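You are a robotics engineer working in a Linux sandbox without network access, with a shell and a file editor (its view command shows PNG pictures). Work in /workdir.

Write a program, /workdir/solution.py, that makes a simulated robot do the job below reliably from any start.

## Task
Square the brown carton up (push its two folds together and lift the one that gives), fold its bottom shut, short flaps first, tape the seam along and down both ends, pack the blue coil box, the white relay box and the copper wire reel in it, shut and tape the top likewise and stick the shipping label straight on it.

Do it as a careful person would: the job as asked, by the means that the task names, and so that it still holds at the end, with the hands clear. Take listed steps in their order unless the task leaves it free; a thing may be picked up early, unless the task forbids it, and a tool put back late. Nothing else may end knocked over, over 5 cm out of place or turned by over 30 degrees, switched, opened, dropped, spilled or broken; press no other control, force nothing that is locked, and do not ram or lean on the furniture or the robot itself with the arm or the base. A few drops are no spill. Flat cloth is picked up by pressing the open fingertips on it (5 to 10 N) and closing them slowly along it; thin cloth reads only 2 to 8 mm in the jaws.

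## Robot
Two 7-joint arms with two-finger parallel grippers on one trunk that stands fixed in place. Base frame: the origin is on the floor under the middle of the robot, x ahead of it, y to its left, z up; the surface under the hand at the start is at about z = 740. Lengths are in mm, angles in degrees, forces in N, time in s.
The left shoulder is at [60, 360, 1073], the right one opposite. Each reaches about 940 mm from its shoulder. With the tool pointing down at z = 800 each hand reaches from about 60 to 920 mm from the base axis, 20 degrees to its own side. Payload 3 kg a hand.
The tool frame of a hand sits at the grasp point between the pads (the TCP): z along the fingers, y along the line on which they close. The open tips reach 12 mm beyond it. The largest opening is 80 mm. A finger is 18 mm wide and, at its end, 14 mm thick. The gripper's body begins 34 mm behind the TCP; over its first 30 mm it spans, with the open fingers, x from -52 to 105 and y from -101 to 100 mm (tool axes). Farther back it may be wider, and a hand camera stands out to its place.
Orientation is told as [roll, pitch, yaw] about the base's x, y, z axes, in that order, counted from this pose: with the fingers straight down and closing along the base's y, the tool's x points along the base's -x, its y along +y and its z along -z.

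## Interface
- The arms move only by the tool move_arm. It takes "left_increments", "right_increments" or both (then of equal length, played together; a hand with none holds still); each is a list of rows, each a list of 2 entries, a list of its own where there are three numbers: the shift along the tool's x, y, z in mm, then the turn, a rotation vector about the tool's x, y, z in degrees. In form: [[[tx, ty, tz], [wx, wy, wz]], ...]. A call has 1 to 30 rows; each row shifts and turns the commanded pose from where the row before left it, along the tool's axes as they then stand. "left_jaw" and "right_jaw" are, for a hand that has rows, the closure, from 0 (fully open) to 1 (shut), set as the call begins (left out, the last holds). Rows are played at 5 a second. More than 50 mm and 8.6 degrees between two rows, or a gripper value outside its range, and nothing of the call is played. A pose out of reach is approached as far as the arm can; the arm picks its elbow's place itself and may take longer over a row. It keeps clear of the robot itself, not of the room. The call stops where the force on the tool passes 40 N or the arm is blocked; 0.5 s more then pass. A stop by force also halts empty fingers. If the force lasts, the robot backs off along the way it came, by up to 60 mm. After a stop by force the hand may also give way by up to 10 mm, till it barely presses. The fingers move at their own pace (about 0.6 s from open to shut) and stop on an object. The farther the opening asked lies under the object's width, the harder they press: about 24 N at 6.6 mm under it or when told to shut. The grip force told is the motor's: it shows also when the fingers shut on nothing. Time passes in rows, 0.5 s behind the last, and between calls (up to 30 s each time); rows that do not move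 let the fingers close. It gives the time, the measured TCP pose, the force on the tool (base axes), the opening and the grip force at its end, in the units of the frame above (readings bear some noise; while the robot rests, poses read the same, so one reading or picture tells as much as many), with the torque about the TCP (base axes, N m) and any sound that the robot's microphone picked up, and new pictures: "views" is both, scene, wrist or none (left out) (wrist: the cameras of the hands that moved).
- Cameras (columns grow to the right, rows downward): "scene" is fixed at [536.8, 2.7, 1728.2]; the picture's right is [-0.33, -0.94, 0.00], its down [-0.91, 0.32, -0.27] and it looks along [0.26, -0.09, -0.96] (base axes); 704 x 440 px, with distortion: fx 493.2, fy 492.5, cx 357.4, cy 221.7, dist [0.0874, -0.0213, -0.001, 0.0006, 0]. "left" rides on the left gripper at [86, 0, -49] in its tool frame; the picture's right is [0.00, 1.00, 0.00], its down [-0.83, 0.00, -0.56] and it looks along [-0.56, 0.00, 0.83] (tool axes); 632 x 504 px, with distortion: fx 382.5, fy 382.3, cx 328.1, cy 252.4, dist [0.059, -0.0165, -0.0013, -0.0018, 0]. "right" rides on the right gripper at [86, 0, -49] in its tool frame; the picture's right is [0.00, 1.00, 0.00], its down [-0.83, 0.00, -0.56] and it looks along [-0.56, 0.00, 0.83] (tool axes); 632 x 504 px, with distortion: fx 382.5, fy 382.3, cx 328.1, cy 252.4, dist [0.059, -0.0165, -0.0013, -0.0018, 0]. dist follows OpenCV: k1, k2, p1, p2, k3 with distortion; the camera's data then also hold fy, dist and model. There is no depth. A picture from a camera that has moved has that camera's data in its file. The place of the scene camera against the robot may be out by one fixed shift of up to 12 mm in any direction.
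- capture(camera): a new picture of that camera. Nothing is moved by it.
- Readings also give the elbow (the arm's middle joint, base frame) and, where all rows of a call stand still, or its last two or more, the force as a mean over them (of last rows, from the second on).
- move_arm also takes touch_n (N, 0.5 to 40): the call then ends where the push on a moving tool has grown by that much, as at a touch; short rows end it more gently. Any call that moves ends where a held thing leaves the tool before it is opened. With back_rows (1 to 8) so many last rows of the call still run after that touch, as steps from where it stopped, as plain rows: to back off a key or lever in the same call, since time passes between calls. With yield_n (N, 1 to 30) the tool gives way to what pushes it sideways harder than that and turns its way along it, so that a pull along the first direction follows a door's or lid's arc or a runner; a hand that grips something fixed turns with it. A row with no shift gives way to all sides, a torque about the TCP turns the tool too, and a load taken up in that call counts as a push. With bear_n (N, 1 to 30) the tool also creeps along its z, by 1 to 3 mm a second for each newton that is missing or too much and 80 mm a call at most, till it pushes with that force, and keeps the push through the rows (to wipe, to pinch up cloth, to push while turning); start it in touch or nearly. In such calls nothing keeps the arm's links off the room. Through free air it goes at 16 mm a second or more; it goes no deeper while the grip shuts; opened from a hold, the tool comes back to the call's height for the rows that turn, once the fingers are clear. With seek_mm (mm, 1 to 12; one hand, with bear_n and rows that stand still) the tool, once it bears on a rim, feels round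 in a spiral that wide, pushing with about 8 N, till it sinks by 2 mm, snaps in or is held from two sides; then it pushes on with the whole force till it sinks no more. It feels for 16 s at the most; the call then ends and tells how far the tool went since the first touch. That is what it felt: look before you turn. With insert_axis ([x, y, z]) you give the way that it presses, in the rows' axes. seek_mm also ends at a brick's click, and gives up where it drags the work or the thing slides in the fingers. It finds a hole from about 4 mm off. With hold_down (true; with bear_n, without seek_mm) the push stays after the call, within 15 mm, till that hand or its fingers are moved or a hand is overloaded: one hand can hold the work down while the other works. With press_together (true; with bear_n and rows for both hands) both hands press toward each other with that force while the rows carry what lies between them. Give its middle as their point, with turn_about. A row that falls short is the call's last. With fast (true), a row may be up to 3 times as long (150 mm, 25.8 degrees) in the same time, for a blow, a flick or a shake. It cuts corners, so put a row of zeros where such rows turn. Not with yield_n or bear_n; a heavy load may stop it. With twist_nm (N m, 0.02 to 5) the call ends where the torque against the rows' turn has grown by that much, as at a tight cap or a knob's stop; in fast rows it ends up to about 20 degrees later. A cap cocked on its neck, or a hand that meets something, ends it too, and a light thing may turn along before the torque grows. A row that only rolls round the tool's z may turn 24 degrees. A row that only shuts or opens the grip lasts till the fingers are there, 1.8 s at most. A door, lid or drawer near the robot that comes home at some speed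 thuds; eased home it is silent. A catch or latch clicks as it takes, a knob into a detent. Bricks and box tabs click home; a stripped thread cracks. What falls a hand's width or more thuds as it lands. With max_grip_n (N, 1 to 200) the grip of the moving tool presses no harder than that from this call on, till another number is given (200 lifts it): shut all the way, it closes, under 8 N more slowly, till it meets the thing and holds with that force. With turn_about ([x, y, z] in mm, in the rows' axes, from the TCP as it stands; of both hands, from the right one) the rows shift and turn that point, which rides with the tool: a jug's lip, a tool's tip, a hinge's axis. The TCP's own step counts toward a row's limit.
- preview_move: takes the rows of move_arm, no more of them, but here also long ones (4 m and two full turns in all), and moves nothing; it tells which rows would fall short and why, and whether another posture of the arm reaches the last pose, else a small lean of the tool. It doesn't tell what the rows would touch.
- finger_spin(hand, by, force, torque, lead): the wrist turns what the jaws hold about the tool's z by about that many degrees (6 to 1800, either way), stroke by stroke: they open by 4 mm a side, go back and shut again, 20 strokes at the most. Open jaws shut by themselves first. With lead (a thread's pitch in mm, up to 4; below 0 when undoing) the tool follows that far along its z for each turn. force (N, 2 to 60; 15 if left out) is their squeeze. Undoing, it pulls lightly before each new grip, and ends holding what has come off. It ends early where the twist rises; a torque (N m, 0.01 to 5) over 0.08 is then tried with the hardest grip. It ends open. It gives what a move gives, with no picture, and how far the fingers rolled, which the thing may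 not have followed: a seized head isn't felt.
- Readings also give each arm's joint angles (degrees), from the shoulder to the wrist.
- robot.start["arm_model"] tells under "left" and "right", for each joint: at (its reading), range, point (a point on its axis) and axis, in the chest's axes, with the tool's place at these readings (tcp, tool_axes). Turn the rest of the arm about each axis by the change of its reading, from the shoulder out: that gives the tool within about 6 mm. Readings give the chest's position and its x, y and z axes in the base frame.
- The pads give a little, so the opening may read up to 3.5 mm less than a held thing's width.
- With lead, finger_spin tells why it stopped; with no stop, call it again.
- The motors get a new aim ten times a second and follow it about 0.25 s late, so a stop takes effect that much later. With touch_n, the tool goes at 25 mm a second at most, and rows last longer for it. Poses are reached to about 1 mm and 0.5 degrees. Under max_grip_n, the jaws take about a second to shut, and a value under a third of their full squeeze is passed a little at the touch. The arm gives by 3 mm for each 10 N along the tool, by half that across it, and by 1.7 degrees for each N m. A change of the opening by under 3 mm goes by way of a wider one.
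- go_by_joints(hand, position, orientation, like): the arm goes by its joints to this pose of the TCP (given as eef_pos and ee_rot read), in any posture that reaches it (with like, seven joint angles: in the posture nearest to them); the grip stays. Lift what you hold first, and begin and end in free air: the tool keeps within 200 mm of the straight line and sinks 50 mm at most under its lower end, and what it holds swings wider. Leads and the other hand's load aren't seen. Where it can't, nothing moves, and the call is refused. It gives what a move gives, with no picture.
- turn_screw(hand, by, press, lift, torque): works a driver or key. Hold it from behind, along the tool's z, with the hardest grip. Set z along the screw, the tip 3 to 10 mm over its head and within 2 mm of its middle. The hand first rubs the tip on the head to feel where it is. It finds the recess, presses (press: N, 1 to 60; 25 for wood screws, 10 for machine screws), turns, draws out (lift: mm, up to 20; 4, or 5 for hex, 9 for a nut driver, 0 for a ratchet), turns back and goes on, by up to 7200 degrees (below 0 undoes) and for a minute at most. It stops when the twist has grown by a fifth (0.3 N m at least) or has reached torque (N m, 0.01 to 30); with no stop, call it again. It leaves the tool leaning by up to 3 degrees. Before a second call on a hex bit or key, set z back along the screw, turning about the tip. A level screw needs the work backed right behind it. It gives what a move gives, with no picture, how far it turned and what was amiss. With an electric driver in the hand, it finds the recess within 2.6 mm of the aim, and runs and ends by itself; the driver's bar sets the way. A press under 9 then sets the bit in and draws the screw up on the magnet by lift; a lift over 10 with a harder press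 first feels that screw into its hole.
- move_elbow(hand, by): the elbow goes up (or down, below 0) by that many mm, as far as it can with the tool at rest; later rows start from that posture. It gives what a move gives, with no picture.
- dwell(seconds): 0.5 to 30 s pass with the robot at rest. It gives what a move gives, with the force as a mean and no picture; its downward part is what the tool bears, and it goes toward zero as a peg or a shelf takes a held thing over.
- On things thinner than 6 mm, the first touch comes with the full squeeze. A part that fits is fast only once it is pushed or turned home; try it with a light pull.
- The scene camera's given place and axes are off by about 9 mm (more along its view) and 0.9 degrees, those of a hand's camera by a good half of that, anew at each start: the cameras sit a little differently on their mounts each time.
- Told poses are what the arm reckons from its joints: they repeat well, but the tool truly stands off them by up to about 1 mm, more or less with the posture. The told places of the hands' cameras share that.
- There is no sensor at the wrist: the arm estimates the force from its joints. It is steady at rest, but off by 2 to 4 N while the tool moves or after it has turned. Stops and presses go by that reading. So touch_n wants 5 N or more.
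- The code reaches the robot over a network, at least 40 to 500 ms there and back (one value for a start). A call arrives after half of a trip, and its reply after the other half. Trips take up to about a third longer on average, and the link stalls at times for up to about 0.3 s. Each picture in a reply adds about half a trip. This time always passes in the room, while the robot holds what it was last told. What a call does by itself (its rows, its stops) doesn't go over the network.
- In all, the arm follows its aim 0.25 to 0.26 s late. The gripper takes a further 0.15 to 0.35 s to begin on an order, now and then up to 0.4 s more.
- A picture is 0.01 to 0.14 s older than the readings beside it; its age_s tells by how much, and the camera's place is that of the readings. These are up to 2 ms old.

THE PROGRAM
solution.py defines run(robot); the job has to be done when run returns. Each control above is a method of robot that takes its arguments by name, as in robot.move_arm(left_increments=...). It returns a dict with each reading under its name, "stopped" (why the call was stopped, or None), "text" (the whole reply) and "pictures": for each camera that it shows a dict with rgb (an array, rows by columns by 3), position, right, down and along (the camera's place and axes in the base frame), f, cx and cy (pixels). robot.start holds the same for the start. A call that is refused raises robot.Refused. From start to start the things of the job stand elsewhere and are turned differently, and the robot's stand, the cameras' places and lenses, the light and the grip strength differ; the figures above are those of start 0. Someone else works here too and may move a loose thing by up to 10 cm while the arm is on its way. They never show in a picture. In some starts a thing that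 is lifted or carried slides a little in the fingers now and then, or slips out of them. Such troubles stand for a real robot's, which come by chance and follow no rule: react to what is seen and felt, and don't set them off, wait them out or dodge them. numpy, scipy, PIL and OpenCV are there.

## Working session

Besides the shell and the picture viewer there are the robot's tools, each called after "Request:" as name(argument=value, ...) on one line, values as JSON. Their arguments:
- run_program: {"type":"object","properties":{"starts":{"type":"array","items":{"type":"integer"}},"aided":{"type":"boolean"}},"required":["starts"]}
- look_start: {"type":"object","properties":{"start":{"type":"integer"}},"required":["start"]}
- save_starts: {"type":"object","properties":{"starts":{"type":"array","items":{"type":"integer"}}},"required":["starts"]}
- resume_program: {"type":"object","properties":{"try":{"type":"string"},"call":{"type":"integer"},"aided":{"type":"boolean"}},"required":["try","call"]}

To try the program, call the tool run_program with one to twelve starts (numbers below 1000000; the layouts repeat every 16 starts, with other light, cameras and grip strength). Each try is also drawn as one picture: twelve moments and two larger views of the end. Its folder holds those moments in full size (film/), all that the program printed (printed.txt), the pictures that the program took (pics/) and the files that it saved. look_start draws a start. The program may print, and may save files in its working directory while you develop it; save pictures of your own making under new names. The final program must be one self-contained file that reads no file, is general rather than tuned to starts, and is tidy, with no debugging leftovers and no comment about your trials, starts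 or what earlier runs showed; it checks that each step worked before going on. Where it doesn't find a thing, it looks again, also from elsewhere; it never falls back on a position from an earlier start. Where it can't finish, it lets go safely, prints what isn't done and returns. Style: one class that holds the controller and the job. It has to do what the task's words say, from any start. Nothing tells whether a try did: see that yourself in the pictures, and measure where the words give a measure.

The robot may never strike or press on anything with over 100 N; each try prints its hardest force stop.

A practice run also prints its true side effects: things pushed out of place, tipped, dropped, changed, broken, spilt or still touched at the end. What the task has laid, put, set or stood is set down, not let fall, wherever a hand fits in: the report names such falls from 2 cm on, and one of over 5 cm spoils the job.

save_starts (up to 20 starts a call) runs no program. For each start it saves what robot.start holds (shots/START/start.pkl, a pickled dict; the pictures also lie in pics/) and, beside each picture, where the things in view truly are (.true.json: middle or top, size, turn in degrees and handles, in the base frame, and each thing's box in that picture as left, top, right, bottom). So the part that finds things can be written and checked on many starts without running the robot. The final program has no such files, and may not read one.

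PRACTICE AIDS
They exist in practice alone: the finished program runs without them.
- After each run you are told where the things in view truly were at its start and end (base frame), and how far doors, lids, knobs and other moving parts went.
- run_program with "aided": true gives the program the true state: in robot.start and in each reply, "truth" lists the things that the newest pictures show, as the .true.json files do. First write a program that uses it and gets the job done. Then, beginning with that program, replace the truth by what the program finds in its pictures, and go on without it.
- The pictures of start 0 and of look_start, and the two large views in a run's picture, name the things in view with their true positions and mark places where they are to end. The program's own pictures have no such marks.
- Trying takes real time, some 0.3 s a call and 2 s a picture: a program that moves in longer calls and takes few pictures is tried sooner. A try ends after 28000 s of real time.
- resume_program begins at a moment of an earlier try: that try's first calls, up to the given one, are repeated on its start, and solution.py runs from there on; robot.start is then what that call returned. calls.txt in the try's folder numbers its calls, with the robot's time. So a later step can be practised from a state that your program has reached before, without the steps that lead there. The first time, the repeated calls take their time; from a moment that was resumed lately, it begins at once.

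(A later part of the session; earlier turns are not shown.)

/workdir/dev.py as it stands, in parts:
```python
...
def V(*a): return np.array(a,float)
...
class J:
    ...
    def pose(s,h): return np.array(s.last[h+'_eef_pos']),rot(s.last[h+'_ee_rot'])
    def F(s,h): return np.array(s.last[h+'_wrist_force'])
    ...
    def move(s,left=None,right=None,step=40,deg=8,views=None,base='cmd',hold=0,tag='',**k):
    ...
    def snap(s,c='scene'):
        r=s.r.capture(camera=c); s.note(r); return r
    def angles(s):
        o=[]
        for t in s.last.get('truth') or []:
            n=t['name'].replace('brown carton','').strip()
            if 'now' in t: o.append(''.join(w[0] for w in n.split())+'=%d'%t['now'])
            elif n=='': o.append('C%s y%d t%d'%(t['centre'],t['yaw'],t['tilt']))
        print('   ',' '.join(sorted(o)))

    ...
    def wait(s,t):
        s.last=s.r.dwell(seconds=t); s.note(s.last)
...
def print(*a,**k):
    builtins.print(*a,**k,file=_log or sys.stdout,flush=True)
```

```bash
cd /workdir; ls; cat dev.py; cat solution.py
```

```text
__pycache__
dev.py
kin.py
last.sh
m.sh
mont.py
pics
runs
shots
solution.py
start0
tools_sheet.py
vis.py
import numpy as np, time, os, pickle
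from scipy.spatial.transform import Rotation as Rot
np.set_printoptions(precision=1,suppress=True,linewidth=200)
R0=np.diag([-1.,1.,-1.])
X,Y,Z=np.eye(3)
def V(*a): return np.array(a,float)
def unit(v): v=np.array(v,float); return v/np.linalg.norm(v)
def rot(rpy): return Rot.from_euler('xyz',rpy,degrees=True).as_matrix()@R0
def turn(ax,deg): return Rot.from_rotvec(unit(ax)*np.radians(deg)).as_matrix()
def frame(z,x):
    z=unit(z); x=unit(np.array(x,float)-z*(np.array(x,float)@z)); return np.array([x,np.cross(z,x),z]).T
def look(cam, target, up=(0,0,1)):
    al=unit(np.array(target,float)-cam)
    u=np.array(up,float); d=unit(-(u-al*(u@al))); r=np.cross(d,al)
    C=np.array([[0,1,0],[-.8262,0,-.5633],[-.5633,0,.8262]]).T
    R=Rot.from_matrix(np.array([r,d,al]).T@np.linalg.inv(C)).as_matrix()
    return np.array(cam)-R@np.array([86,0,-49.]),R
class J:
    def __init__(s,robot):
        s.r=robot; s.last=robot.start; s.truth={}; s.cmd={h:s.pose(h) for h in('left','right')}; s.note(s.last)
    def pose(s,h): return np.array(s.last[h+'_eef_pos']),rot(s.last[h+'_ee_rot'])
    def F(s,h): return np.array(s.last[h+'_wrist_force'])
    def note(s,r):
        for t in r.get('truth') or []: s.truth[t['name']]=t
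    def rows(s,start,path,step,deg,counts=None):
        p0,Ra=start; rows=[]; ns=[]
        for k,(p,R) in enumerate(path):
            p=np.array(p,float); rv=Rot.from_matrix(Ra.T@R).as_rotvec()
            n=int(max(np.linalg.norm(p-p0)/step,np.degrees(np.linalg.norm(rv))/deg)+1-1e-6) or 1
            if counts: n=counts[k]
            ns.append(n); Rc=Ra
            for i in range(n):
                rows.append([[float(v) for v in Rc.T@(p-p0)/n],[float(v) for v in np.degrees(rv)/n]])
                Rc=Rc@Rot.from_rotvec(rv/n).as_matrix()
            p0,Ra=p,R
        return rows,ns
    def move(s,left=None,right=None,step=40,deg=8,views=None,base='cmd',hold=0,tag='',**k):
        paths={h:([p] if isinstance(p,tuple) else p) for h,p in(('left',left),('right',right)) if p is not None}
        st={h:(s.pose(h) if base=='meas' else s.cmd[h]) for h in paths}
        rs={h:s.rows(st[h],paths[h],step,deg) for h in paths}
        if len(paths)==2 and len(paths['left'])==len(paths['right']):
            c=[max(a,b) for a,b in zip(rs['left'][1],rs['right'][1])]
            rs={h:s.rows(st[h],paths[h],step,deg,c) for h in paths}
        n=max(len(r[0]) for r in rs.values())+hold
        rs={h:r[0]+[[[0,0,0],[0,0,0]]]*(n-len(r[0])) for h,r in rs.items()}
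        t=time.time()
        for i in range(0,n,30):
            kw=dict(k)
            if views and i+30>=n: kw['views']=views
            s.last=s.r.move_arm(**{h+'_increments':r[i:i+30] for h,r in rs.items()},**kw); s.note(s.last)
            if s.last['stopped']: break
        for h in paths:
            s.cmd[h]=(np.array(paths[h][-1][0],float),paths[h][-1][1])
            p,R=s.pose(h)
            print('%.1f'%s.last['time_s'],tag,h[0],'at',p,'err',p-s.cmd[h][0],'%.1f'%np.degrees(Rot.from_matrix(R.T@s.cmd[h][1]).magnitude()),'F',s.F(h),'w',s.last[h+'_gripper_width'],(s.last['stopped'] or '')[:110],s.extra())
            if s.last['stopped'] or any('out of reach' in k and h in k for k in s.last) or any(q in k for q in('bear_n','yield_n','press_together')): s.cmd[h]=s.pose(h)
        return s.last
    def extra(s):
        return {k[:60]:str(v)[:100] for k,v in s.last.items() if not k.startswith('stop') and not any(k.endswith(e) for e in('mean force','eef_pos','ee_rot','wrist_force','wrist_torque','gripper_width','gripper_force','joint angles','elbow','time_s','chest position','chest axes','stopped','text','truth','pictures','z of'))} or ''
    def snap(s,c='scene'):
        r=s.r.capture(camera=c); s.note(r); return r
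    def angles(s):
        o=[]
        for t in s.last.get('truth') or []:
            n=t['name'].replace('brown carton','').strip()
            if 'now' in t: o.append(''.join(w[0] for w in n.split())+'=%d'%t['now'])
            elif n=='': o.append('C%s y%d t%d'%(t['centre'],t['yaw'],t['tilt']))
        print('   ',' '.join(sorted(o)))

    def grip(s,rows=4,**k):
        z=[[[0,0,0],[0,0,0]]]*rows
        kw={h+'_increments':z for h in('left','right') if h+'_jaw' in k}
        s.last=s.r.move_arm(**kw,**k); s.note(s.last)
        print('%.1f'%s.last['time_s'],'grip',k,s.last['left_gripper_width'],s.last['right_gripper_width'],s.F('left'),s.F('right'),s.extra())
    def wait(s,t):
        s.last=s.r.dwell(seconds=t); s.note(s.last)
    def joints(s,h,p,R,like=None):
        rpy=Rot.from_matrix(R@R0).as_euler('xyz',degrees=True)
        k={} if like is None else {'like':[float(v) for v in like]}
        s.last=s.r.go_by_joints(hand=h,position=[float(v) for v in p],orientation=[float(v) for v in rpy],**k); s.note(s.last)
        s.cmd[h]=s.pose(h)
        print('%.1f'%s.last['time_s'],'joints',h[0],s.pose(h)[0],s.last[h+'_joint angles'],s.last['stopped'] or '',s.extra())
    def q(s):
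        print('    q',s.last['left_joint angles'],s.last['right_joint angles'])
def tip(p,R,off=(0,0,12)): return (np.array(p,float)-R@np.array(off,float),R)
import builtins, sys
_log=open('log.txt','w') if os.path.basename(os.path.dirname(os.getcwd()))=='runs' else None
def print(*a,**k):
    builtins.print(*a,**k,file=_log or sys.stdout,flush=True)
import sys; sys.path.insert(0,'/workdir')
from dev import *
from dev import print
def run(robot):
    j=J(robot)
    b=j.truth['blue coil box']; P=V(*b['centre']); Rb=rot([0,0,(b['yaw']+90+40)%180-90-40])
    j.move(left=[(P+Z*100,Rb),(P+Z*3,Rb)],left_jaw=0,right=(V(600,-450,1000),rot([0,0,0])))
    j.grip(left_jaw=1); T=V(620,150,762); D=rot([0,0,0])
    j.move(left=[(P+Z*80,Rb),(T+Z*80,D),(T,D)],step=30); j.grip(left_jaw=0); j.move(left=(T+Z*120,D),views='scene')
    c=j.truth['brown carton']; O=V(*c['centre'][:2],740); a=np.radians(c['yaw']+90)
    u=V(np.cos(a),np.sin(a),0); w=np.cross(Z,u)
    def RL(t): return frame(turn(u,-t)@-Z,w)
    def RR(t): return frame(turn(u,t)@-Z,w)
    K=(-9,0,12); KR=(9,0,12)
    L=O+w*110; C=O-w*260; B=O-w*110+Z*3.5
    def arc(t,pre=0): t=np.radians(t); return B-w*(150*np.cos(t)+3.5*np.sin(t)-pre)+Z*(150*np.sin(t)-8)
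    def rep(n): print('>>',n,j.F('left'),j.F('right'),j.last['stopped'],j.extra()); j.angles()
    j.move(left=[tip(L+w*12+Z*120,RL(0),K),tip(L+w*10+Z*1.5,RL(0),K)],right=[tip(C-w*12+Z*120,RR(0),KR),tip(C-w*10+Z*1.5,RR(0),KR)],left_jaw=.3,right_jaw=.3); rep('down')
    j.move(left=tip(L-w*12+Z*1.5,RL(0),K),right=tip(C+w*12+Z*1.5,RR(0),KR),step=5,hold=2); rep('push')
    j.move(right=tip(C+w*12+Z*26,RR(0),KR),step=6,hold=2); rep('lift')
    j.move(left=tip(L-w*4+Z*1.5,RL(0),K),right=tip(arc(20,6),RR(0),KR),step=6,hold=2); rep(20)
    j.move(right=[tip(arc(t,4),RR(0),KR) for t in (25,30,35,40,45)],step=10,hold=2); rep(45)
    j.move(left=tip(L-w*2+Z*8,RL(22),K),step=10,hold=2); rep('tilt')
    for t in (60,75,85):
        j.move(right=[tip(arc(x,2),RR(0),KR) for x in (t-10,t-5,t)],step=10,hold=2); rep(t)
    j.snap()
```

```bash
cd /workdir; cat kin.py vis.py mont.py last.sh m.sh; ls runs; cat shots/9/pics/000_scene.true.json | head -150
```

```text
import numpy as np, pickle
from scipy.spatial.transform import Rotation as Rot
def rodr(a,t):
    K=np.array([[0,-a[2],a[1]],[a[2],0,-a[0]],[-a[1],a[0],0]])
    return np.eye(3)+np.sin(t)*K+(1-np.cos(t))*K@K
def logR(R):
    v=np.array([R[2,1]-R[1,2],R[0,2]-R[2,0],R[1,0]-R[0,1]])/2; s=np.linalg.norm(v); c=(np.trace(R)-1)/2
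    if s<1e-6: return v if c>0 else Rot.from_matrix(R).as_rotvec()
    return v/s*np.arctan2(s,c)
class Arm:
    def __init__(s,m,chest=(0,0,1073.)):
        s.at=np.array(m['at']); s.rng=np.array(m['range']); s.pt=np.array(m['point'])+chest
        s.ax=np.array(m['axis']); s.ax/=np.linalg.norm(s.ax,axis=1)[:,None]
        s.tcp=np.array(m['tcp'])+chest; s.R=Rot.from_matrix(np.array(m['tool_axes']).T).as_matrix()
    def fk(s,q):
        R=np.eye(3); t=np.zeros(3); P=[];A=[]
        for i in range(7):
            P.append(R@s.pt[i]+t); A.append(R@s.ax[i])
            r=rodr(s.ax[i],np.radians(q[i]-s.at[i]))
            t=t+R@(s.pt[i]-r@s.pt[i]); R=R@r
        return R@s.tcp+t,R@s.R,np.array(P),np.array(A)
    def ik(s,p,R,q,rest=None,it=60,gain=0.1):
        q=np.array(q,float)
        for k in range(it):
            pc,Rc,P,A=s.fk(q)
            e=np.r_[(p-pc)/300,logR(R@Rc.T)]
            Jm=np.vstack([np.cross(A,pc-P).T/300,A.T])
            Ji=Jm.T@np.linalg.inv(Jm@Jm.T+1e-3*np.eye(6))
            dq=Ji@e
            if rest is not None and k<it-8:
                mid=s.rng.mean(1); half=(s.rng[:,1]-s.rng[:,0])/2; u=(q-mid)/half
                g=np.radians(rest-q)*np.array([.2,.2,1,.2,.3,.2,.05])-2*u**9
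                dq+=(np.eye(7)-Ji@Jm)@g*gain*3
            elif np.linalg.norm(e)<1e-3: break
            m=np.abs(dq).max()
            if m>.3: dq*=.3/m
            q=np.clip(q+np.degrees(dq),s.rng[:,0],s.rng[:,1])
        pc,Rc,P,A=s.fk(q)
        return q,np.linalg.norm(p-pc),np.degrees(np.linalg.norm(logR(R@Rc.T)))
_m=pickle.load(open('/workdir/shots/0/start.pkl','rb'))['arm_model']
ARM={h:Arm(_m[h]) for h in _m}
REST=np.array([10,20,0,100,0,60,0.])
def solve(h,p,R,q=None,show=True):
    a=ARM[h]; best=None
    seeds=[q] if q is not None else [REST+np.array([0,0,0,0,q5,0,q7]) for q7 in(-150,-60,0,80) for q5 in (-60,0,60)]
    for s0 in seeds:
        q1,e,d=a.ik(np.array(p,float),R,s0,REST)
        c=e+d*3+0.002*np.abs(q1-REST)[:6].sum()
        if best is None or c<best[0]: best=(c,q1,e,d)
    _,q1,e,d=best
    P=a.fk(q1)[2]
    if show: print(h[0],np.round(p),'q',np.round(q1),'err %.1f %.1f'%(e,d),'elbow',P[3].round(),'wrist',P[5].round())
    return q1,e,d
import numpy as np, cv2, json
def load(path):
    c=json.load(open(path[:-4]+'.json')); c['rgb']=cv2.imread(path)[:,:,::-1]; return c
def KD(c): return np.array([[c['f'],0,c['cx']],[0,c['fy'],c['cy']],[0,0,1.]]),np.array(c['dist'],float)
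def axes(c): return np.array([c['right'],c['down'],c['along']],float)
def proj(c,P):
    P=np.asarray(P,float); q=(P-np.array(c['position']))@axes(c).T
    x=q[...,0]/q[...,2]; y=q[...,1]/q[...,2]; k1,k2,p1,p2,k3=c['dist']; r=x*x+y*y; g=1+k1*r+k2*r*r
    return np.stack([c['f']*(x*g+2*p1*x*y+p2*(r+2*x*x))+c['cx'],c['fy']*(y*g+p1*(r+2*y*y)+2*p2*x*y)+c['cy']],-1)
def ray(c,px):
    K,D=KD(c); n=cv2.undistortPoints(np.array(px,float).reshape(-1,1,2),K,D).reshape(-1,2)
    return np.c_[n,np.ones(len(n))]@axes(c)
def onz(c,px,z):
    d=ray(c,px); o=np.array(c['position']); return o+d*((z-o[2])/d[:,2])[:,None]
def ortho(c,o,ex,ey,nx,ny,res):
    a,b=np.meshgrid(np.arange(nx)*res,np.arange(ny)*res)
    m=proj(c,np.array(o,float)+a[...,None]*np.array(ex)+b[...,None]*np.array(ey)).astype(np.float32)
    return cv2.remap(np.ascontiguousarray(c['rgb']),m[...,0],m[...,1],cv2.INTER_CUBIC)
import sys, cv2, numpy as np
def mont(files,out,cols=2,scale=1.0,flip=True):
    ims=[]
    for f in files:
        im=cv2.imread(f)
        if flip and ('left' in f or 'right' in f): im=im[::-1,::-1].copy()
        im=cv2.resize(im,None,fx=scale,fy=scale,interpolation=cv2.INTER_AREA if scale<1 else cv2.INTER_CUBIC)
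        cv2.putText(im,f.split('/')[-1][:-4],(5,18),0,0.55,(0,255,255),2)
        ims.append(im)
    H=max(i.shape[0] for i in ims);W=max(i.shape[1] for i in ims)
    rows=(len(ims)+cols-1)//cols
    M=np.zeros((rows*H,cols*W,3),np.uint8)
    for k,i in enumerate(ims): M[k//cols*H:k//cols*H+i.shape[0],k%cols*W:k%cols*W+i.shape[1]]=i
    cv2.imwrite(out,M)
if __name__=='__main__':
    mont(sys.argv[4:],sys.argv[1],int(sys.argv[2]),float(sys.argv[3]))
#!/bin/bash
d=$(ls -d /workdir/runs/*/ | tail -1); echo $d; cut -c1-${1:-220} $d/log.txt; tail -8 $d/printed.txt | cut -c1-300; ls $d/pics | grep png | tr '\n' ' '
#!/bin/bash
# montage of the last run: m.sh cols scale [names or count]
d=$(ls -d /workdir/runs/*/ | tail -1); c=$1; s=$2; shift; shift
rm -f /workdir/pics/a.png
if [ $# -eq 0 ]; then f=$(ls $d/pics/*.png | grep -v /000_); else f=""; for n in "$@"; do f="$f $(ls $d/pics/*$n*.png | grep -v /000_)"; done; fi
python3 /workdir/mont.py /workdir/pics/a.png $c $s $f
002_start0
003_start0
004_start11
005_start11
006_start11
007_start11
008_start11
009_start11
010_start0
010_start11
011_start11
012_start9
{"time_s": 0.0, "things": [{"name": "brown carton", "centre": [694.0, -136.0, 742.0], "size": [220.0, 101.0, 4.0], "yaw": -81.0, "tilt": 0, "foot_top_z": [740.0, 743.0], "box": [327, 272, 407, 323]}, {"name": "blue coil box", "centre": [724.0, 60.0, 758.0], "size": [95.0, 52.0, 36.0], "yaw": -120.0, "tilt": 0, "foot_top_z": [740.0, 776.0], "box": [274, 296, 322, 328]}, {"name": "brown carton inside", "top": [650.0, -143.0, 818.0], "size": [208.0, 138.0], "yaw": -81.0}, {"name": "white relay box", "centre": [668.0, 259.0, 757.0], "size": [70.0, 45.0, 34.0], "yaw": 141.0, "tilt": 0, "foot_top_z": [740.0, 774.0], "box": [218, 376, 247, 408]}, {"name": "copper wire reel", "centre":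 [762.0, 212.0, 760.0], "size": [50.0, 50.0, 40.0], "yaw": -32.0, "tilt": 0, "foot_top_z": [740.0, 780.0], "box": [213, 329, 242, 356]}, {"name": "shipping label", "centre": [864.0, 142.0, 815.0], "size": [64.0, 100.0, 0.0], "yaw": -114.0, "tilt": 0, "foot_top_z": [814.0, 816.0], "box": [205, 253, 243, 306]}, {"name": "brown carton left bottom flap", "centre": [604.0, -115.0, 748.0], "handles": [[579.0, -143.0, 749.0]], "moves": "turns", "axis": [0.16, -0.99, 0.03], "pivot": [642.0, -109.0, 748.0], "now": 0.0, "shut_open": [90.0, 0.0], "box": [361, 272, 431, 345]}, {"name": "brown carton front bottom flap", "centre": [606.0, -150.0, 742.0], "handles": [[571.0, -119.0, 742.0]], "moves": "turns", "axis": [-0.16, 0.99, 0.0], "pivot": [644.0, -144.0, 742.0], "now": 0.0, "shut_open": [90.0, 0.0], "box": [362, 272, 434, 346]}, {"name": "brown carton back bottom flap", "centre": [629.0, -298.0, 751.0], "handles": [[606.0, -338.0, 751.0]], "moves": "turns", "axis": [0.16, -0.99, 0.0], "pivot": [667.0, -292.0, 751.0], "now": 0.0, "shut_open": [90.0, 0.0], "box": [408, 207, 474, 294]}, {"name": "brown carton left wall", "centre": [688.0, -101.0, 748.0], "moves": "turns", "axis": [-0.99, -0.16, 0.0], "pivot": [700.0, -175.0, 749.0], "now": 2.0, "shut_open": [90.0, 0.0], "box": [329, 244, 405, 321]}, {"name": "masking tape", "centre": [790.0, 355.0, 752.0], "size": [112.0, 112.0, 25.0], "yaw": -90.0, "tilt": 0, "foot_top_z": [740.0, 765.0], "box": [128, 348, 191, 409]}, {"name": "brown carton back wall", "centre": [717.0, -284.0, 751.0], "moves": "turns", "axis": [-0.99, -0.16, 0.0], "pivot": [734.0, -393.0, 749.0], "now": 178.0, "shut_open": [90.0, 0.0], "box": [372, 180, 468, 273]}, {"name": "label feeder", "centre": [894.0, 129.0, 777.0], "size": [120.0, 118.0, 75.0], "yaw": -114.0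, "tilt": 0, "foot_top_z": [740.0, 815.0], "box": [190, 233, 260, 301]}, {"name": "brown carton left top flap", "centre": [772.0, -88.0, 748.0], "handles": [[802.0, -83.0, 748.0]], "moves": "turns", "axis": [-0.16, 0.99, -0.03], "pivot": [734.0, -94.0, 748.0], "now": 0.0, "shut_open": [90.0, 0.0], "box": [306, 224, 373, 291]}, {"name": "brown carton front top flap", "centre": [781.0, -122.0, 742.0], "handles": [[811.0, -117.0, 742.0]], "moves": "turns", "axis": [0.16, -0.99, 0.0], "pivot": [744.0, -128.0, 742.0], "now": 0.0, "shut_open": [90.0, 0.0], "box": [305, 222, 373, 289]}, {"name": "brown carton back top flap", "centre": [805.0, -270.0, 751.0], "handles": [[834.0, -266.0, 751.0]], "moves": "turns", "axis": [-0.16, 0.99, 0.0], "pivot": [767.0, -276.0, 751.0], "now": 0.0, "shut_open": [90.0, 0.0], "box": [350, 162, 434, 242]}]}
```

View /workdir/start0/pics/000_scene.png

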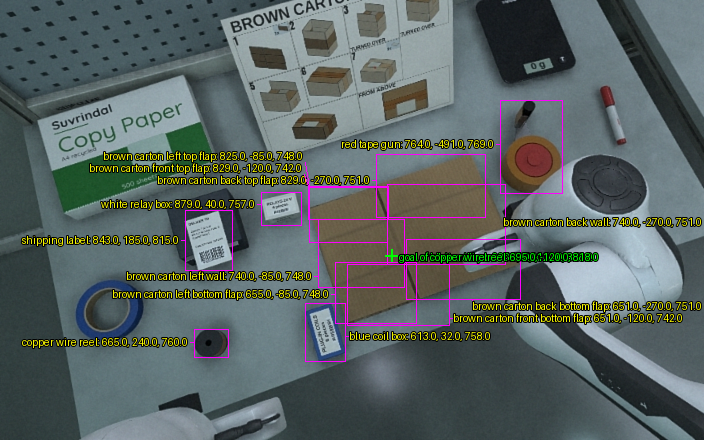

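```bash
cd /workdir; ls runs/012_start9 runs/012_start9/pics runs/012_start9/film; cat runs/012_start9/log.txt | cut -c1-260; cat runs/012_start9/calls.txt | cut -c1-150; ls pics
```

```text
runs/012_start9:
calls.txt
film
film.png
log.txt
pics
printed.txt
solution.py

runs/012_start9/film:
00_0s.png
01_7s.png
02_7s.png
03_14s.png
04_15s.png
05_21s.png
06_21s.png
07_28s.png
08_34s.png
09_36s.png
10_36s.png
11_37s.png

runs/012_start9/pics:
000_left.json
000_left.png
000_right.json
000_right.png
000_scene.json
000_scene.png
007_scene.json
007_scene.png
020_scene.json
020_scene.png
4.4  l at [723.9  59.7 762.8] err [-0.1 -0.3  1.8] 0.2 F [-1.7 -1.1  0.6] w 79.9  
4.4  r at [ 599.6 -450.1 1000.4] err [-0.4 -0.1  0.4] 0.1 F [-2.4  0.5  0.2] w 79.9  
7.0 grip {'left_jaw': 1} 51.1 79.9 [-1.9 -2.  -0.5] [-1.2 -0.4  1. ] 
11.8  l at [619.8 150.  763.3] err [-0.2  0.   1.3] 0.3 F [ 1.8  1.8 -2.2] w 51.1  
13.6 grip {'left_jaw': 0} 79.9 79.9 [ 2.9  1.2 -2.1] [-1.3  0.3  1. ] 
14.9  l at [619.8 150.5 882.6] err [-0.2  0.5  0.6] 0.2 F [ 0.5  0.7 -2.3] w 79.9  
19.1  l at [673.6  -8.7 754.9] err [-0.2 -0.1  1.4] 0.3 F [-2.1 -1.5 -1.1] w 55.9  
19.1  r at [ 737.7 -411.2  754.3] err [0.1 0.4 0.8] 0.2 F [-3.5  0.  -0.5] w 55.9  
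>> down [-2.1 -1.5 -1.1] [-3.5  0.  -0.5] None 
    C[694.0, -136.0, 742.0] y-81 t0 bbf=0 btf=0 bw=178 fbf=0 ftf=0 lbf=0 ltf=0 lw=2
21.1  l at [678.5 -19.6 755. ] err [ 1.2 10.7  1.5] 0.9 F [-8.4 23.   6. ] w 55.9  
21.1  r at [ 736.2 -402.5  756.4] err [  2.  -12.7   2.9] 0.8 F [  1.2 -23.9  -0.9] w 55.9  
>> push [-8.4 23.   6. ] [  1.2 -23.9  -0.9] None 
    C[695.0, -137.0, 742.0] y-81 t0 bbf=0 btf=0 bw=177 fbf=0 ftf=0 lbf=0 ltf=0 lw=2
23.2  r at [ 735.5 -400.1  781.6] err [  1.3 -10.3   3.6] 0.8 F [  0.9 -18.3  -1.2] w 55.9  
>> lift [-6.7 21.7  5.2] [  0.9 -18.3  -1.2] None 
    C[695.0, -137.0, 742.0] y-81 t0 bbf=0 btf=0 bw=167 fbf=0 ftf=0 lbf=0 ltf=0 lw=12
25.1  l at [676.9 -17.7 755.1] err [0.9 4.7 1.6] 0.4 F [-4.4 10.2  2.2] w 55.9  
25.1  r at [ 735.3 -392.9  801.9] err [ 1.4 -4.9  3.1] 0.4 F [ -0.2 -12.1   0.1] w 55.9  
>> 20 [-4.4 10.2  2.2] [ -0.2 -12.1   0.1] None 
    C[694.0, -135.0, 742.0] y-81 t0 bbf=0 btf=0 bw=159 fbf=0 ftf=0 lbf=0 ltf=0 lw=20
28.1  r at [ 730.6 -359.5  858. ] err [ 1.6 -2.7  4.4] 0.3 F [-1.8 -8.8  2.4] w 55.9  
>> 45 [-4.4  9.5  1.5] [-1.8 -8.8  2.4] None 
    C[694.0, -136.0, 742.0] y-81 t0 bbf=0 btf=0 bw=134 fbf=0 ftf=0 lbf=0 ltf=0 lw=45
29.7  l at [675.2 -14.  755.7] err [ 0.1  2.6 -0.1] 0.2 F [-2.3  6.2 -1.5] w 56.2  
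>> tilt [-2.3  6.2 -1.5] [-2.8 -8.5  3.5] None 
    C[694.0, -136.0, 744.0] y-81 t1 bbf=0 btf=0 bw=133 fbf=0 ftf=0 lbf=0 ltf=0 lw=46
31.9  r at [ 725.2 -329.3  879.9] err [ 0.7 -0.7  2.5] 0.2 F [-2.5 -4.5  0.6] w 55.9  
>> 60 [-1.4  1.7 -2.8] [-2.5 -4.5  0.6] None 
    C[693.0, -138.0, 744.0] y-81 t1 bbf=0 btf=0 bw=117 fbf=0 ftf=0 lbf=0 ltf=0 lw=63
34.2  r at [ 719.7 -294.1  895.5] err [ 0.8 -0.9  3.1] 0.3 F [-2.4 -6.1  2.2] w 55.9  
>> 75 [-2.8  2.3 -1.5] [-2.4 -6.1  2.2] None 
    C[695.0, -144.0, 743.0] y-81 t1 bbf=0 btf=0 bw=100 fbf=0 ftf=0 lbf=0 ltf=0 lw=79
36.4  r at [ 715.4 -268.4  898.8] err [ 0.5 -0.5  1.9] 0.2 F [-2.5 -4.5 -1. ] w 55.9  
>> 85 [-1.8  2.  -5.5] [-2.5 -4.5 -1. ] None 
    C[699.0, -172.0, 747.0] y-81 t1 bbf=0 btf=0 bw=80 fbf=0 ftf=0 lbf=0 ltf=0 lw=99
1 4.4 s move_arm
2 7.0 s move_arm
3 11.8 s move_arm
4 13.6 s move_arm
5 14.9 s move_arm
6 19.1 s move_arm
7 21.1 s move_arm
8 23.2 s move_arm
9 25.1 s move_arm
10 28.1 s move_arm
11 29.7 s move_arm
12 31.9 s move_arm
13 34.2 s move_arm
14 36.4 s move_arm
15 36.5 s capture
a.png
b.png
s0big.png
sheet0.png
sheet1.png
sheet2.png
sheet3.png
```

View /workdir/runs/012_start9/film.png

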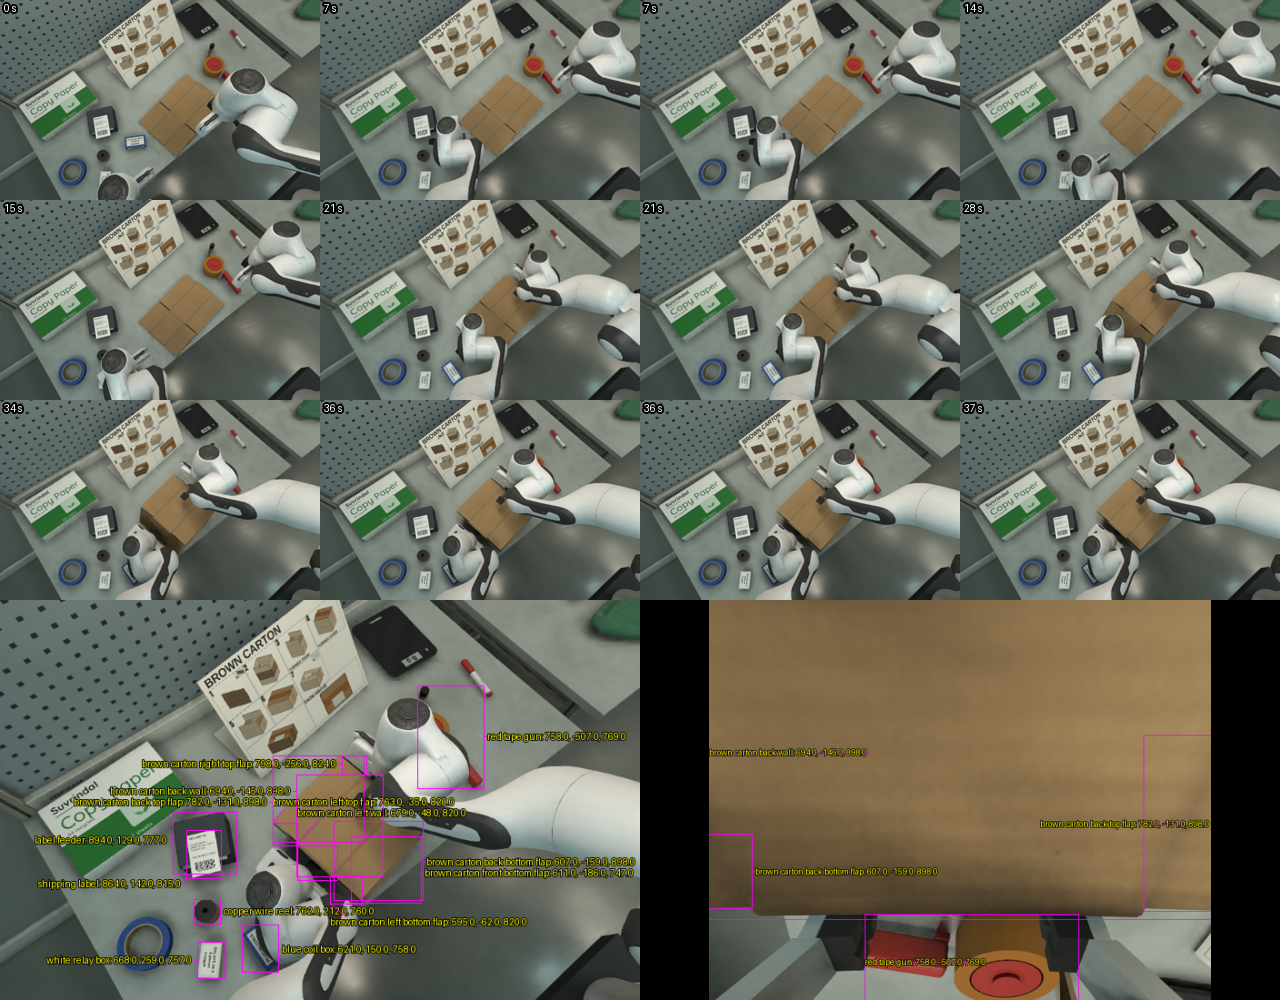

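View /workdir/pics/sheet1.png

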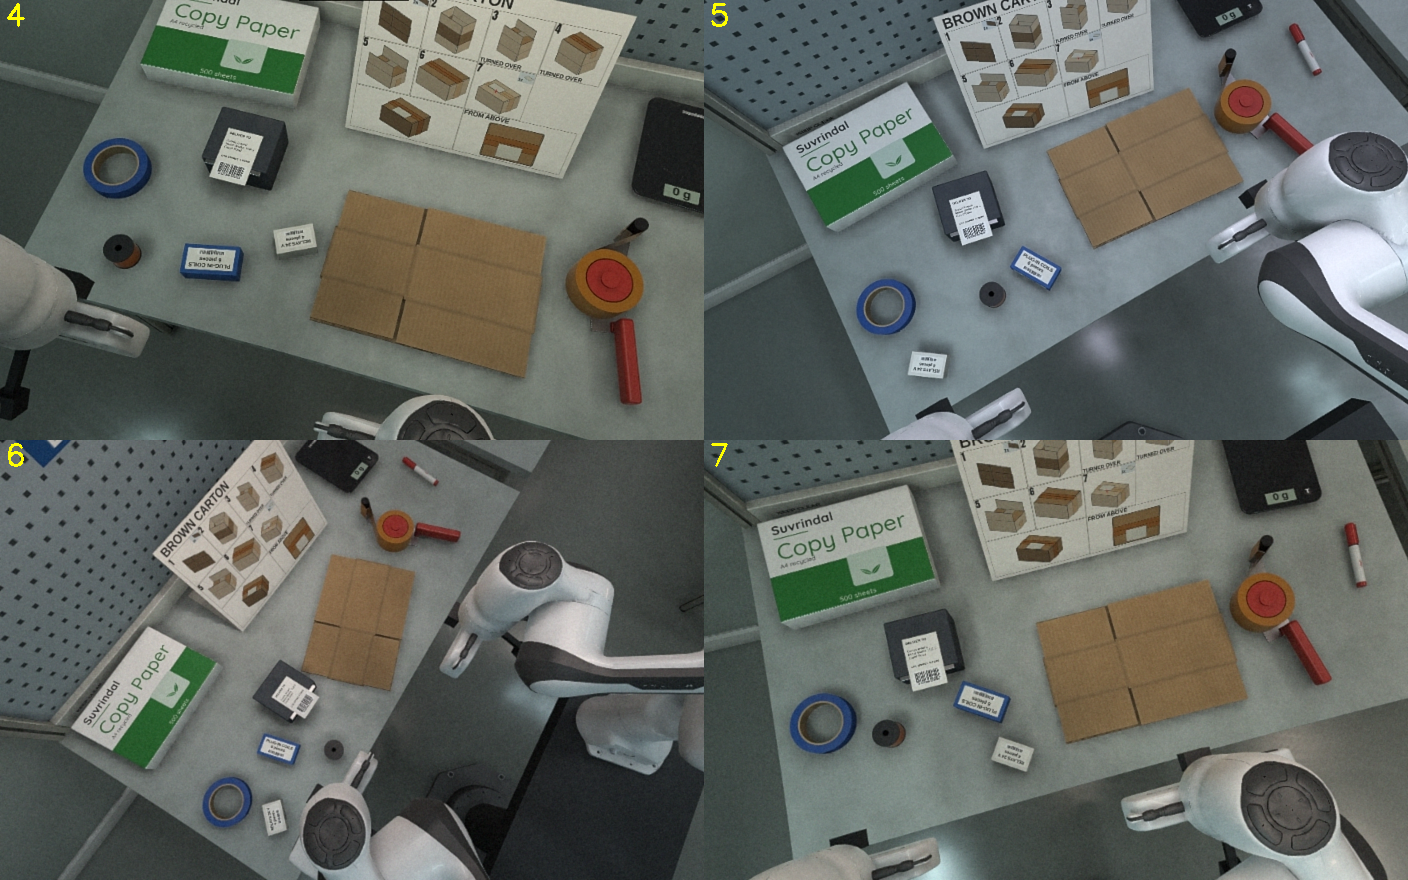

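```bash
cd /workdir; cat > solution.py <<'E'
import sys; sys.path.insert(0,'/workdir')
from dev import *
from dev import print
def run(robot):
    j=J(robot); j.snap(); j.angles()
    c=j.truth['brown carton']; a=np.radians(c['yaw']+90)
    u=V(np.cos(a),np.sin(a),0); w=np.cross(Z,u)
    p,R=j.pose('right'); pl,Rl=j.pose('left')
    for k in range(1,6):
        j.move(right=(p-w*20*k-Z*3*k,R),step=10,hold=2); j.angles()
    j.move(right=(p-w*100+Z*80,R),left=(pl+w*40+Z*100,Rl)); j.angles()
    for k in range(4):
        j.wait(10); j.angles()
    j.snap(); j.angles()
E
```

```text
(no output)
```

Request:
resume_program(try="012_start9", call=14, aided=true)

```text
start 9: the program ran to its end; ended at 90 s after 12 calls; force stops 0; side effects: none; picture: runs/013_start9/film.png
truly, at the start (base frame, mm): brown carton middle [694.0, -136.0, 742.0], turned -81.0 degrees; blue coil box middle [724.0, 60.0, 758.0], turned -120.0 degrees; brown carton inside top [650.0, -143.0, 818.0], turned -81.0 degrees; white relay box middle [668.0, 259.0, 757.0], turned 141.0 degrees; copper wire reel middle [762.0, 212.0, 760.0], turned -32.0 degrees; shipping label middle [864.0, 142.0, 815.0], turned -114.0 degrees; brown carton left bottom flap middle [604.0, -115.0, 748.0], turned to 0.0 degrees (shut 90.0, open 0.0); brown carton front bottom flap middle [606.0, -150.0, 742.0], turned to 0.0 degrees (shut 90.0, open 0.0); brown carton back bottom flap middle [629.0, -298.0, 751.0], turned to 0.0 degrees (shut 90.0, open 0.0); brown carton left wall middle [688.0, -101.0, 748.0], turned to 2.0 degrees (shut 90.0, open 0.0); masking tape middle [790.0, 355.0, 752.0], turned -90.0 degrees; brown carton back wall middle [717.0, -284.0, 751.0], turned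 to 178.0 degrees (shut 90.0, open 0.0); label feeder middle [894.0, 129.0, 777.0], turned -114.0 degrees; brown carton left top flap middle [772.0, -88.0, 748.0], turned to 0.0 degrees (shut 90.0, open 0.0); brown carton front top flap middle [781.0, -122.0, 742.0], turned to 0.0 degrees (shut 90.0, open 0.0); brown carton back top flap middle [805.0, -270.0, 751.0], turned to 0.0 degrees (shut 90.0, open 0.0)
truly, at the end (base frame, mm): brown carton middle [694.0, -140.0, 742.0], turned -81.0 degrees; blue coil box middle [621.0, 150.0, 758.0], turned 0.0 degrees; brown carton inside top [650.0, -147.0, 818.0], turned -81.0 degrees; white relay box middle [668.0, 259.0, 757.0], turned 141.0 degrees; copper wire reel middle [762.0, 212.0, 760.0], turned -32.0 degrees; shipping label middle [864.0, 142.0, 815.0], turned -114.0 degrees; brown carton left wall middle [685.0, -86.0, 794.0], turned to 40.4 degrees (shut 90.0, open 0.0); brown carton left top flap middle [769.0, -73.0, 794.0], turned to 0.0 degrees (shut 90.0, open 0.0); brown carton left bottom flap middle [601.0, -100.0, 794.0], turned to 0.0 degrees (shut 90.0, open 0.0); brown carton back wall middle [712.0, -252.0, 843.0], turned to 139.6 degrees (shut 90.0, open 0.0); brown carton back top flap middle [800.0, -238.0, 843.0], turned to 0.0 degrees (shut 90.0, open 0.0); brown carton back bottom flap middle [624.0, -266.0, 843.0], turned to 0.0 degrees (shut 90.0, open 0.0); brown carton front top flap middle [781.0, -126.0, 742.0], turned to 0.0 degrees (shut 90.0, open 0.0); brown carton front bottom flap middle [606.0, -154.0, 742.0], turned to 0.1 degrees (shut 90.0, open 0.0); red tape gun middle [758.0, -507.0, 769.0], turned -8.0 degrees; label feeder middle [894.0, 129.0, 777.0], turned -114.0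 degrees
truly, parts that move: brown carton left bottom flap turns from 90 (shut) to 0 (open) degrees: 0 at the start, 0 to 0 on the way, 0 at the end; brown carton front bottom flap turns from 90 (shut) to 0 (open) degrees: 0 at the start, 0 to 0.1 on the way, 0.1 at the end; brown carton back bottom flap turns from 90 (shut) to 0 (open) degrees: 0 at the start, 0 to 0 on the way, 0 at the end; brown carton left wall turns from 90 (shut) to 0 (open) degrees: 2 at the start, 2 to 99.3 on the way, 40.4 at the end; brown carton back wall turns from 90 (shut) to 0 (open) degrees: 178 at the start, 80.7 to 178 on the way, 139.6 at the end; brown carton left top flap turns from 90 (shut) to 0 (open) degrees: 0 at the start, 0 to 0 on the way, 0 at the end; brown carton front top flap turns from 90 (shut) to 0 (open) degrees: 0 at the start, 0 to 0 on the way, 0 at the end; brown carton back top flap turns from 90 (shut) to 0 (open) degrees: 0 at the start, 0 to 0 on the way, 0 at the end
```

```bash
cd /workdir; ./last.sh 200
```

```text
/workdir/runs/013_start9/
    C[699.0, -172.0, 747.0] y-81 t1 bbf=0 btf=0 bw=80 fbf=0 ftf=0 lbf=0 ltf=0 lw=99
38.2  r at [ 718.7 -287.   894.9] err [ 0.2  1.3 -0.7] 0.2 F [-3.1 -1.6 -0.6] w 55.9  
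    C[696.0, -155.0, 742.0] y-81 t0 bbf=0 btf=0 bw=94 fbf=0 ftf=0 lbf=0 ltf=0 lw=85 rtf=0
39.8  r at [ 721.1 -307.2  892.3] err [-0.6  0.8 -0.3] 0.2 F [-3.  -0.8 -2. ] w 55.9  
    C[694.0, -141.0, 744.0] y-81 t1 bbf=0 btf=0 bw=109 fbf=0 ftf=0 lbf=0 ltf=0 lw=70 rtf=0
42.2  r at [ 724.9 -327.2  889.2] err [ 0.1  0.6 -0.4] 0.2 F [-2.3  0.5  0.2] w 55.9  
    C[694.0, -140.0, 742.0] y-81 t0 bbf=0 btf=0 bw=118 fbf=0 ftf=0 lbf=0 ltf=0 lw=61 rtf=0
43.9  r at [ 727.9 -346.3  885.7] err [-0.   1.2 -0.9] 0.2 F [-2.6 -1.  -1. ] w 55.9  
    C[694.0, -140.0, 742.0] y-81 t0 bbf=0 btf=0 bw=139 fbf=0 ftf=0 lbf=0 ltf=0 lw=40 rtf=0
45.5  r at [ 730.8 -365.9  882.6] err [-0.2  1.4 -1. ] 0.2 F [-3.7  0.  -1.1] w 55.9  
    C[694.0, -140.0, 742.0] y-81 t0 bbf=0 btf=0 bw=139 fbf=0 ftf=0 lbf=0 ltf=0 lw=40 rtf=0
46.7  l at [669.4  23.2 856. ] err [ 0.7 -0.   0.3] 0.3 F [-1.8 -1.9 -1.3] w 55.9  
46.7  r at [ 730.8 -366.5  976.8] err [-0.2  0.8 -1.8] 0.2 F [-1.6 -1.8 -2.1] w 55.9  
    C[694.0, -140.0, 742.0] y-81 t0 bbf=0 btf=0 bw=139 fbf=0 ftf=0 lbf=0 ltf=0 lw=40 rtf=0
    C[694.0, -140.0, 742.0] y-81 t0 bbf=0 btf=0 bw=139 fbf=0 ftf=0 lbf=0 ltf=0 lw=40 rtf=0
    C[694.0, -140.0, 742.0] y-81 t0 bbf=0 btf=0 bw=139 fbf=0 ftf=0 lbf=0 ltf=0 lw=40 rtf=0
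    C[694.0, -140.0, 742.0] y-81 t0 bbf=0 btf=0 bw=139 fbf=0 ftf=0 lbf=0 ltf=0 lw=40 rtf=0
    C[694.0, -140.0, 742.0] y-81 t0 bbf=0 btf=0 bw=139 fbf=0 ftf=0 lbf=0 ltf=0 lw=40 rtf=0
    C[694.0, -140.0, 742.0] y-81 t0 bbf=0 btf=0 bw=139 fbf=0 ftf=0 lbf=0 ltf=0 lw=40 rtf=0
021_scene.png 037_scene.png 
```

```bash
cd /workdir; cat > solution.py <<'E'
import sys; sys.path.insert(0,'/workdir')
from dev import *
from dev import print
def run(robot):
    j=J(robot); j.snap(); j.angles()
    c=j.truth['brown carton']; a=np.radians(c['yaw']+90)
    u=V(np.cos(a),np.sin(a),0); w=np.cross(Z,u)
    p,R=j.pose('right'); pl,Rl=j.pose('left')
    for k in range(4):
        j.wait(10); j.angles(); print(j.F('left'),j.F('right'))
    for k in range(1,6):
        j.move(right=(p-w*20*k-Z*3*k,R),step=10,hold=2); j.angles()
    j.move(right=(p-w*100+Z*80,R),left=(pl+w*40+Z*100,Rl)); j.angles()
    for k in range(2):
        j.wait(5); j.angles()
E
```

```text
(no output)
```

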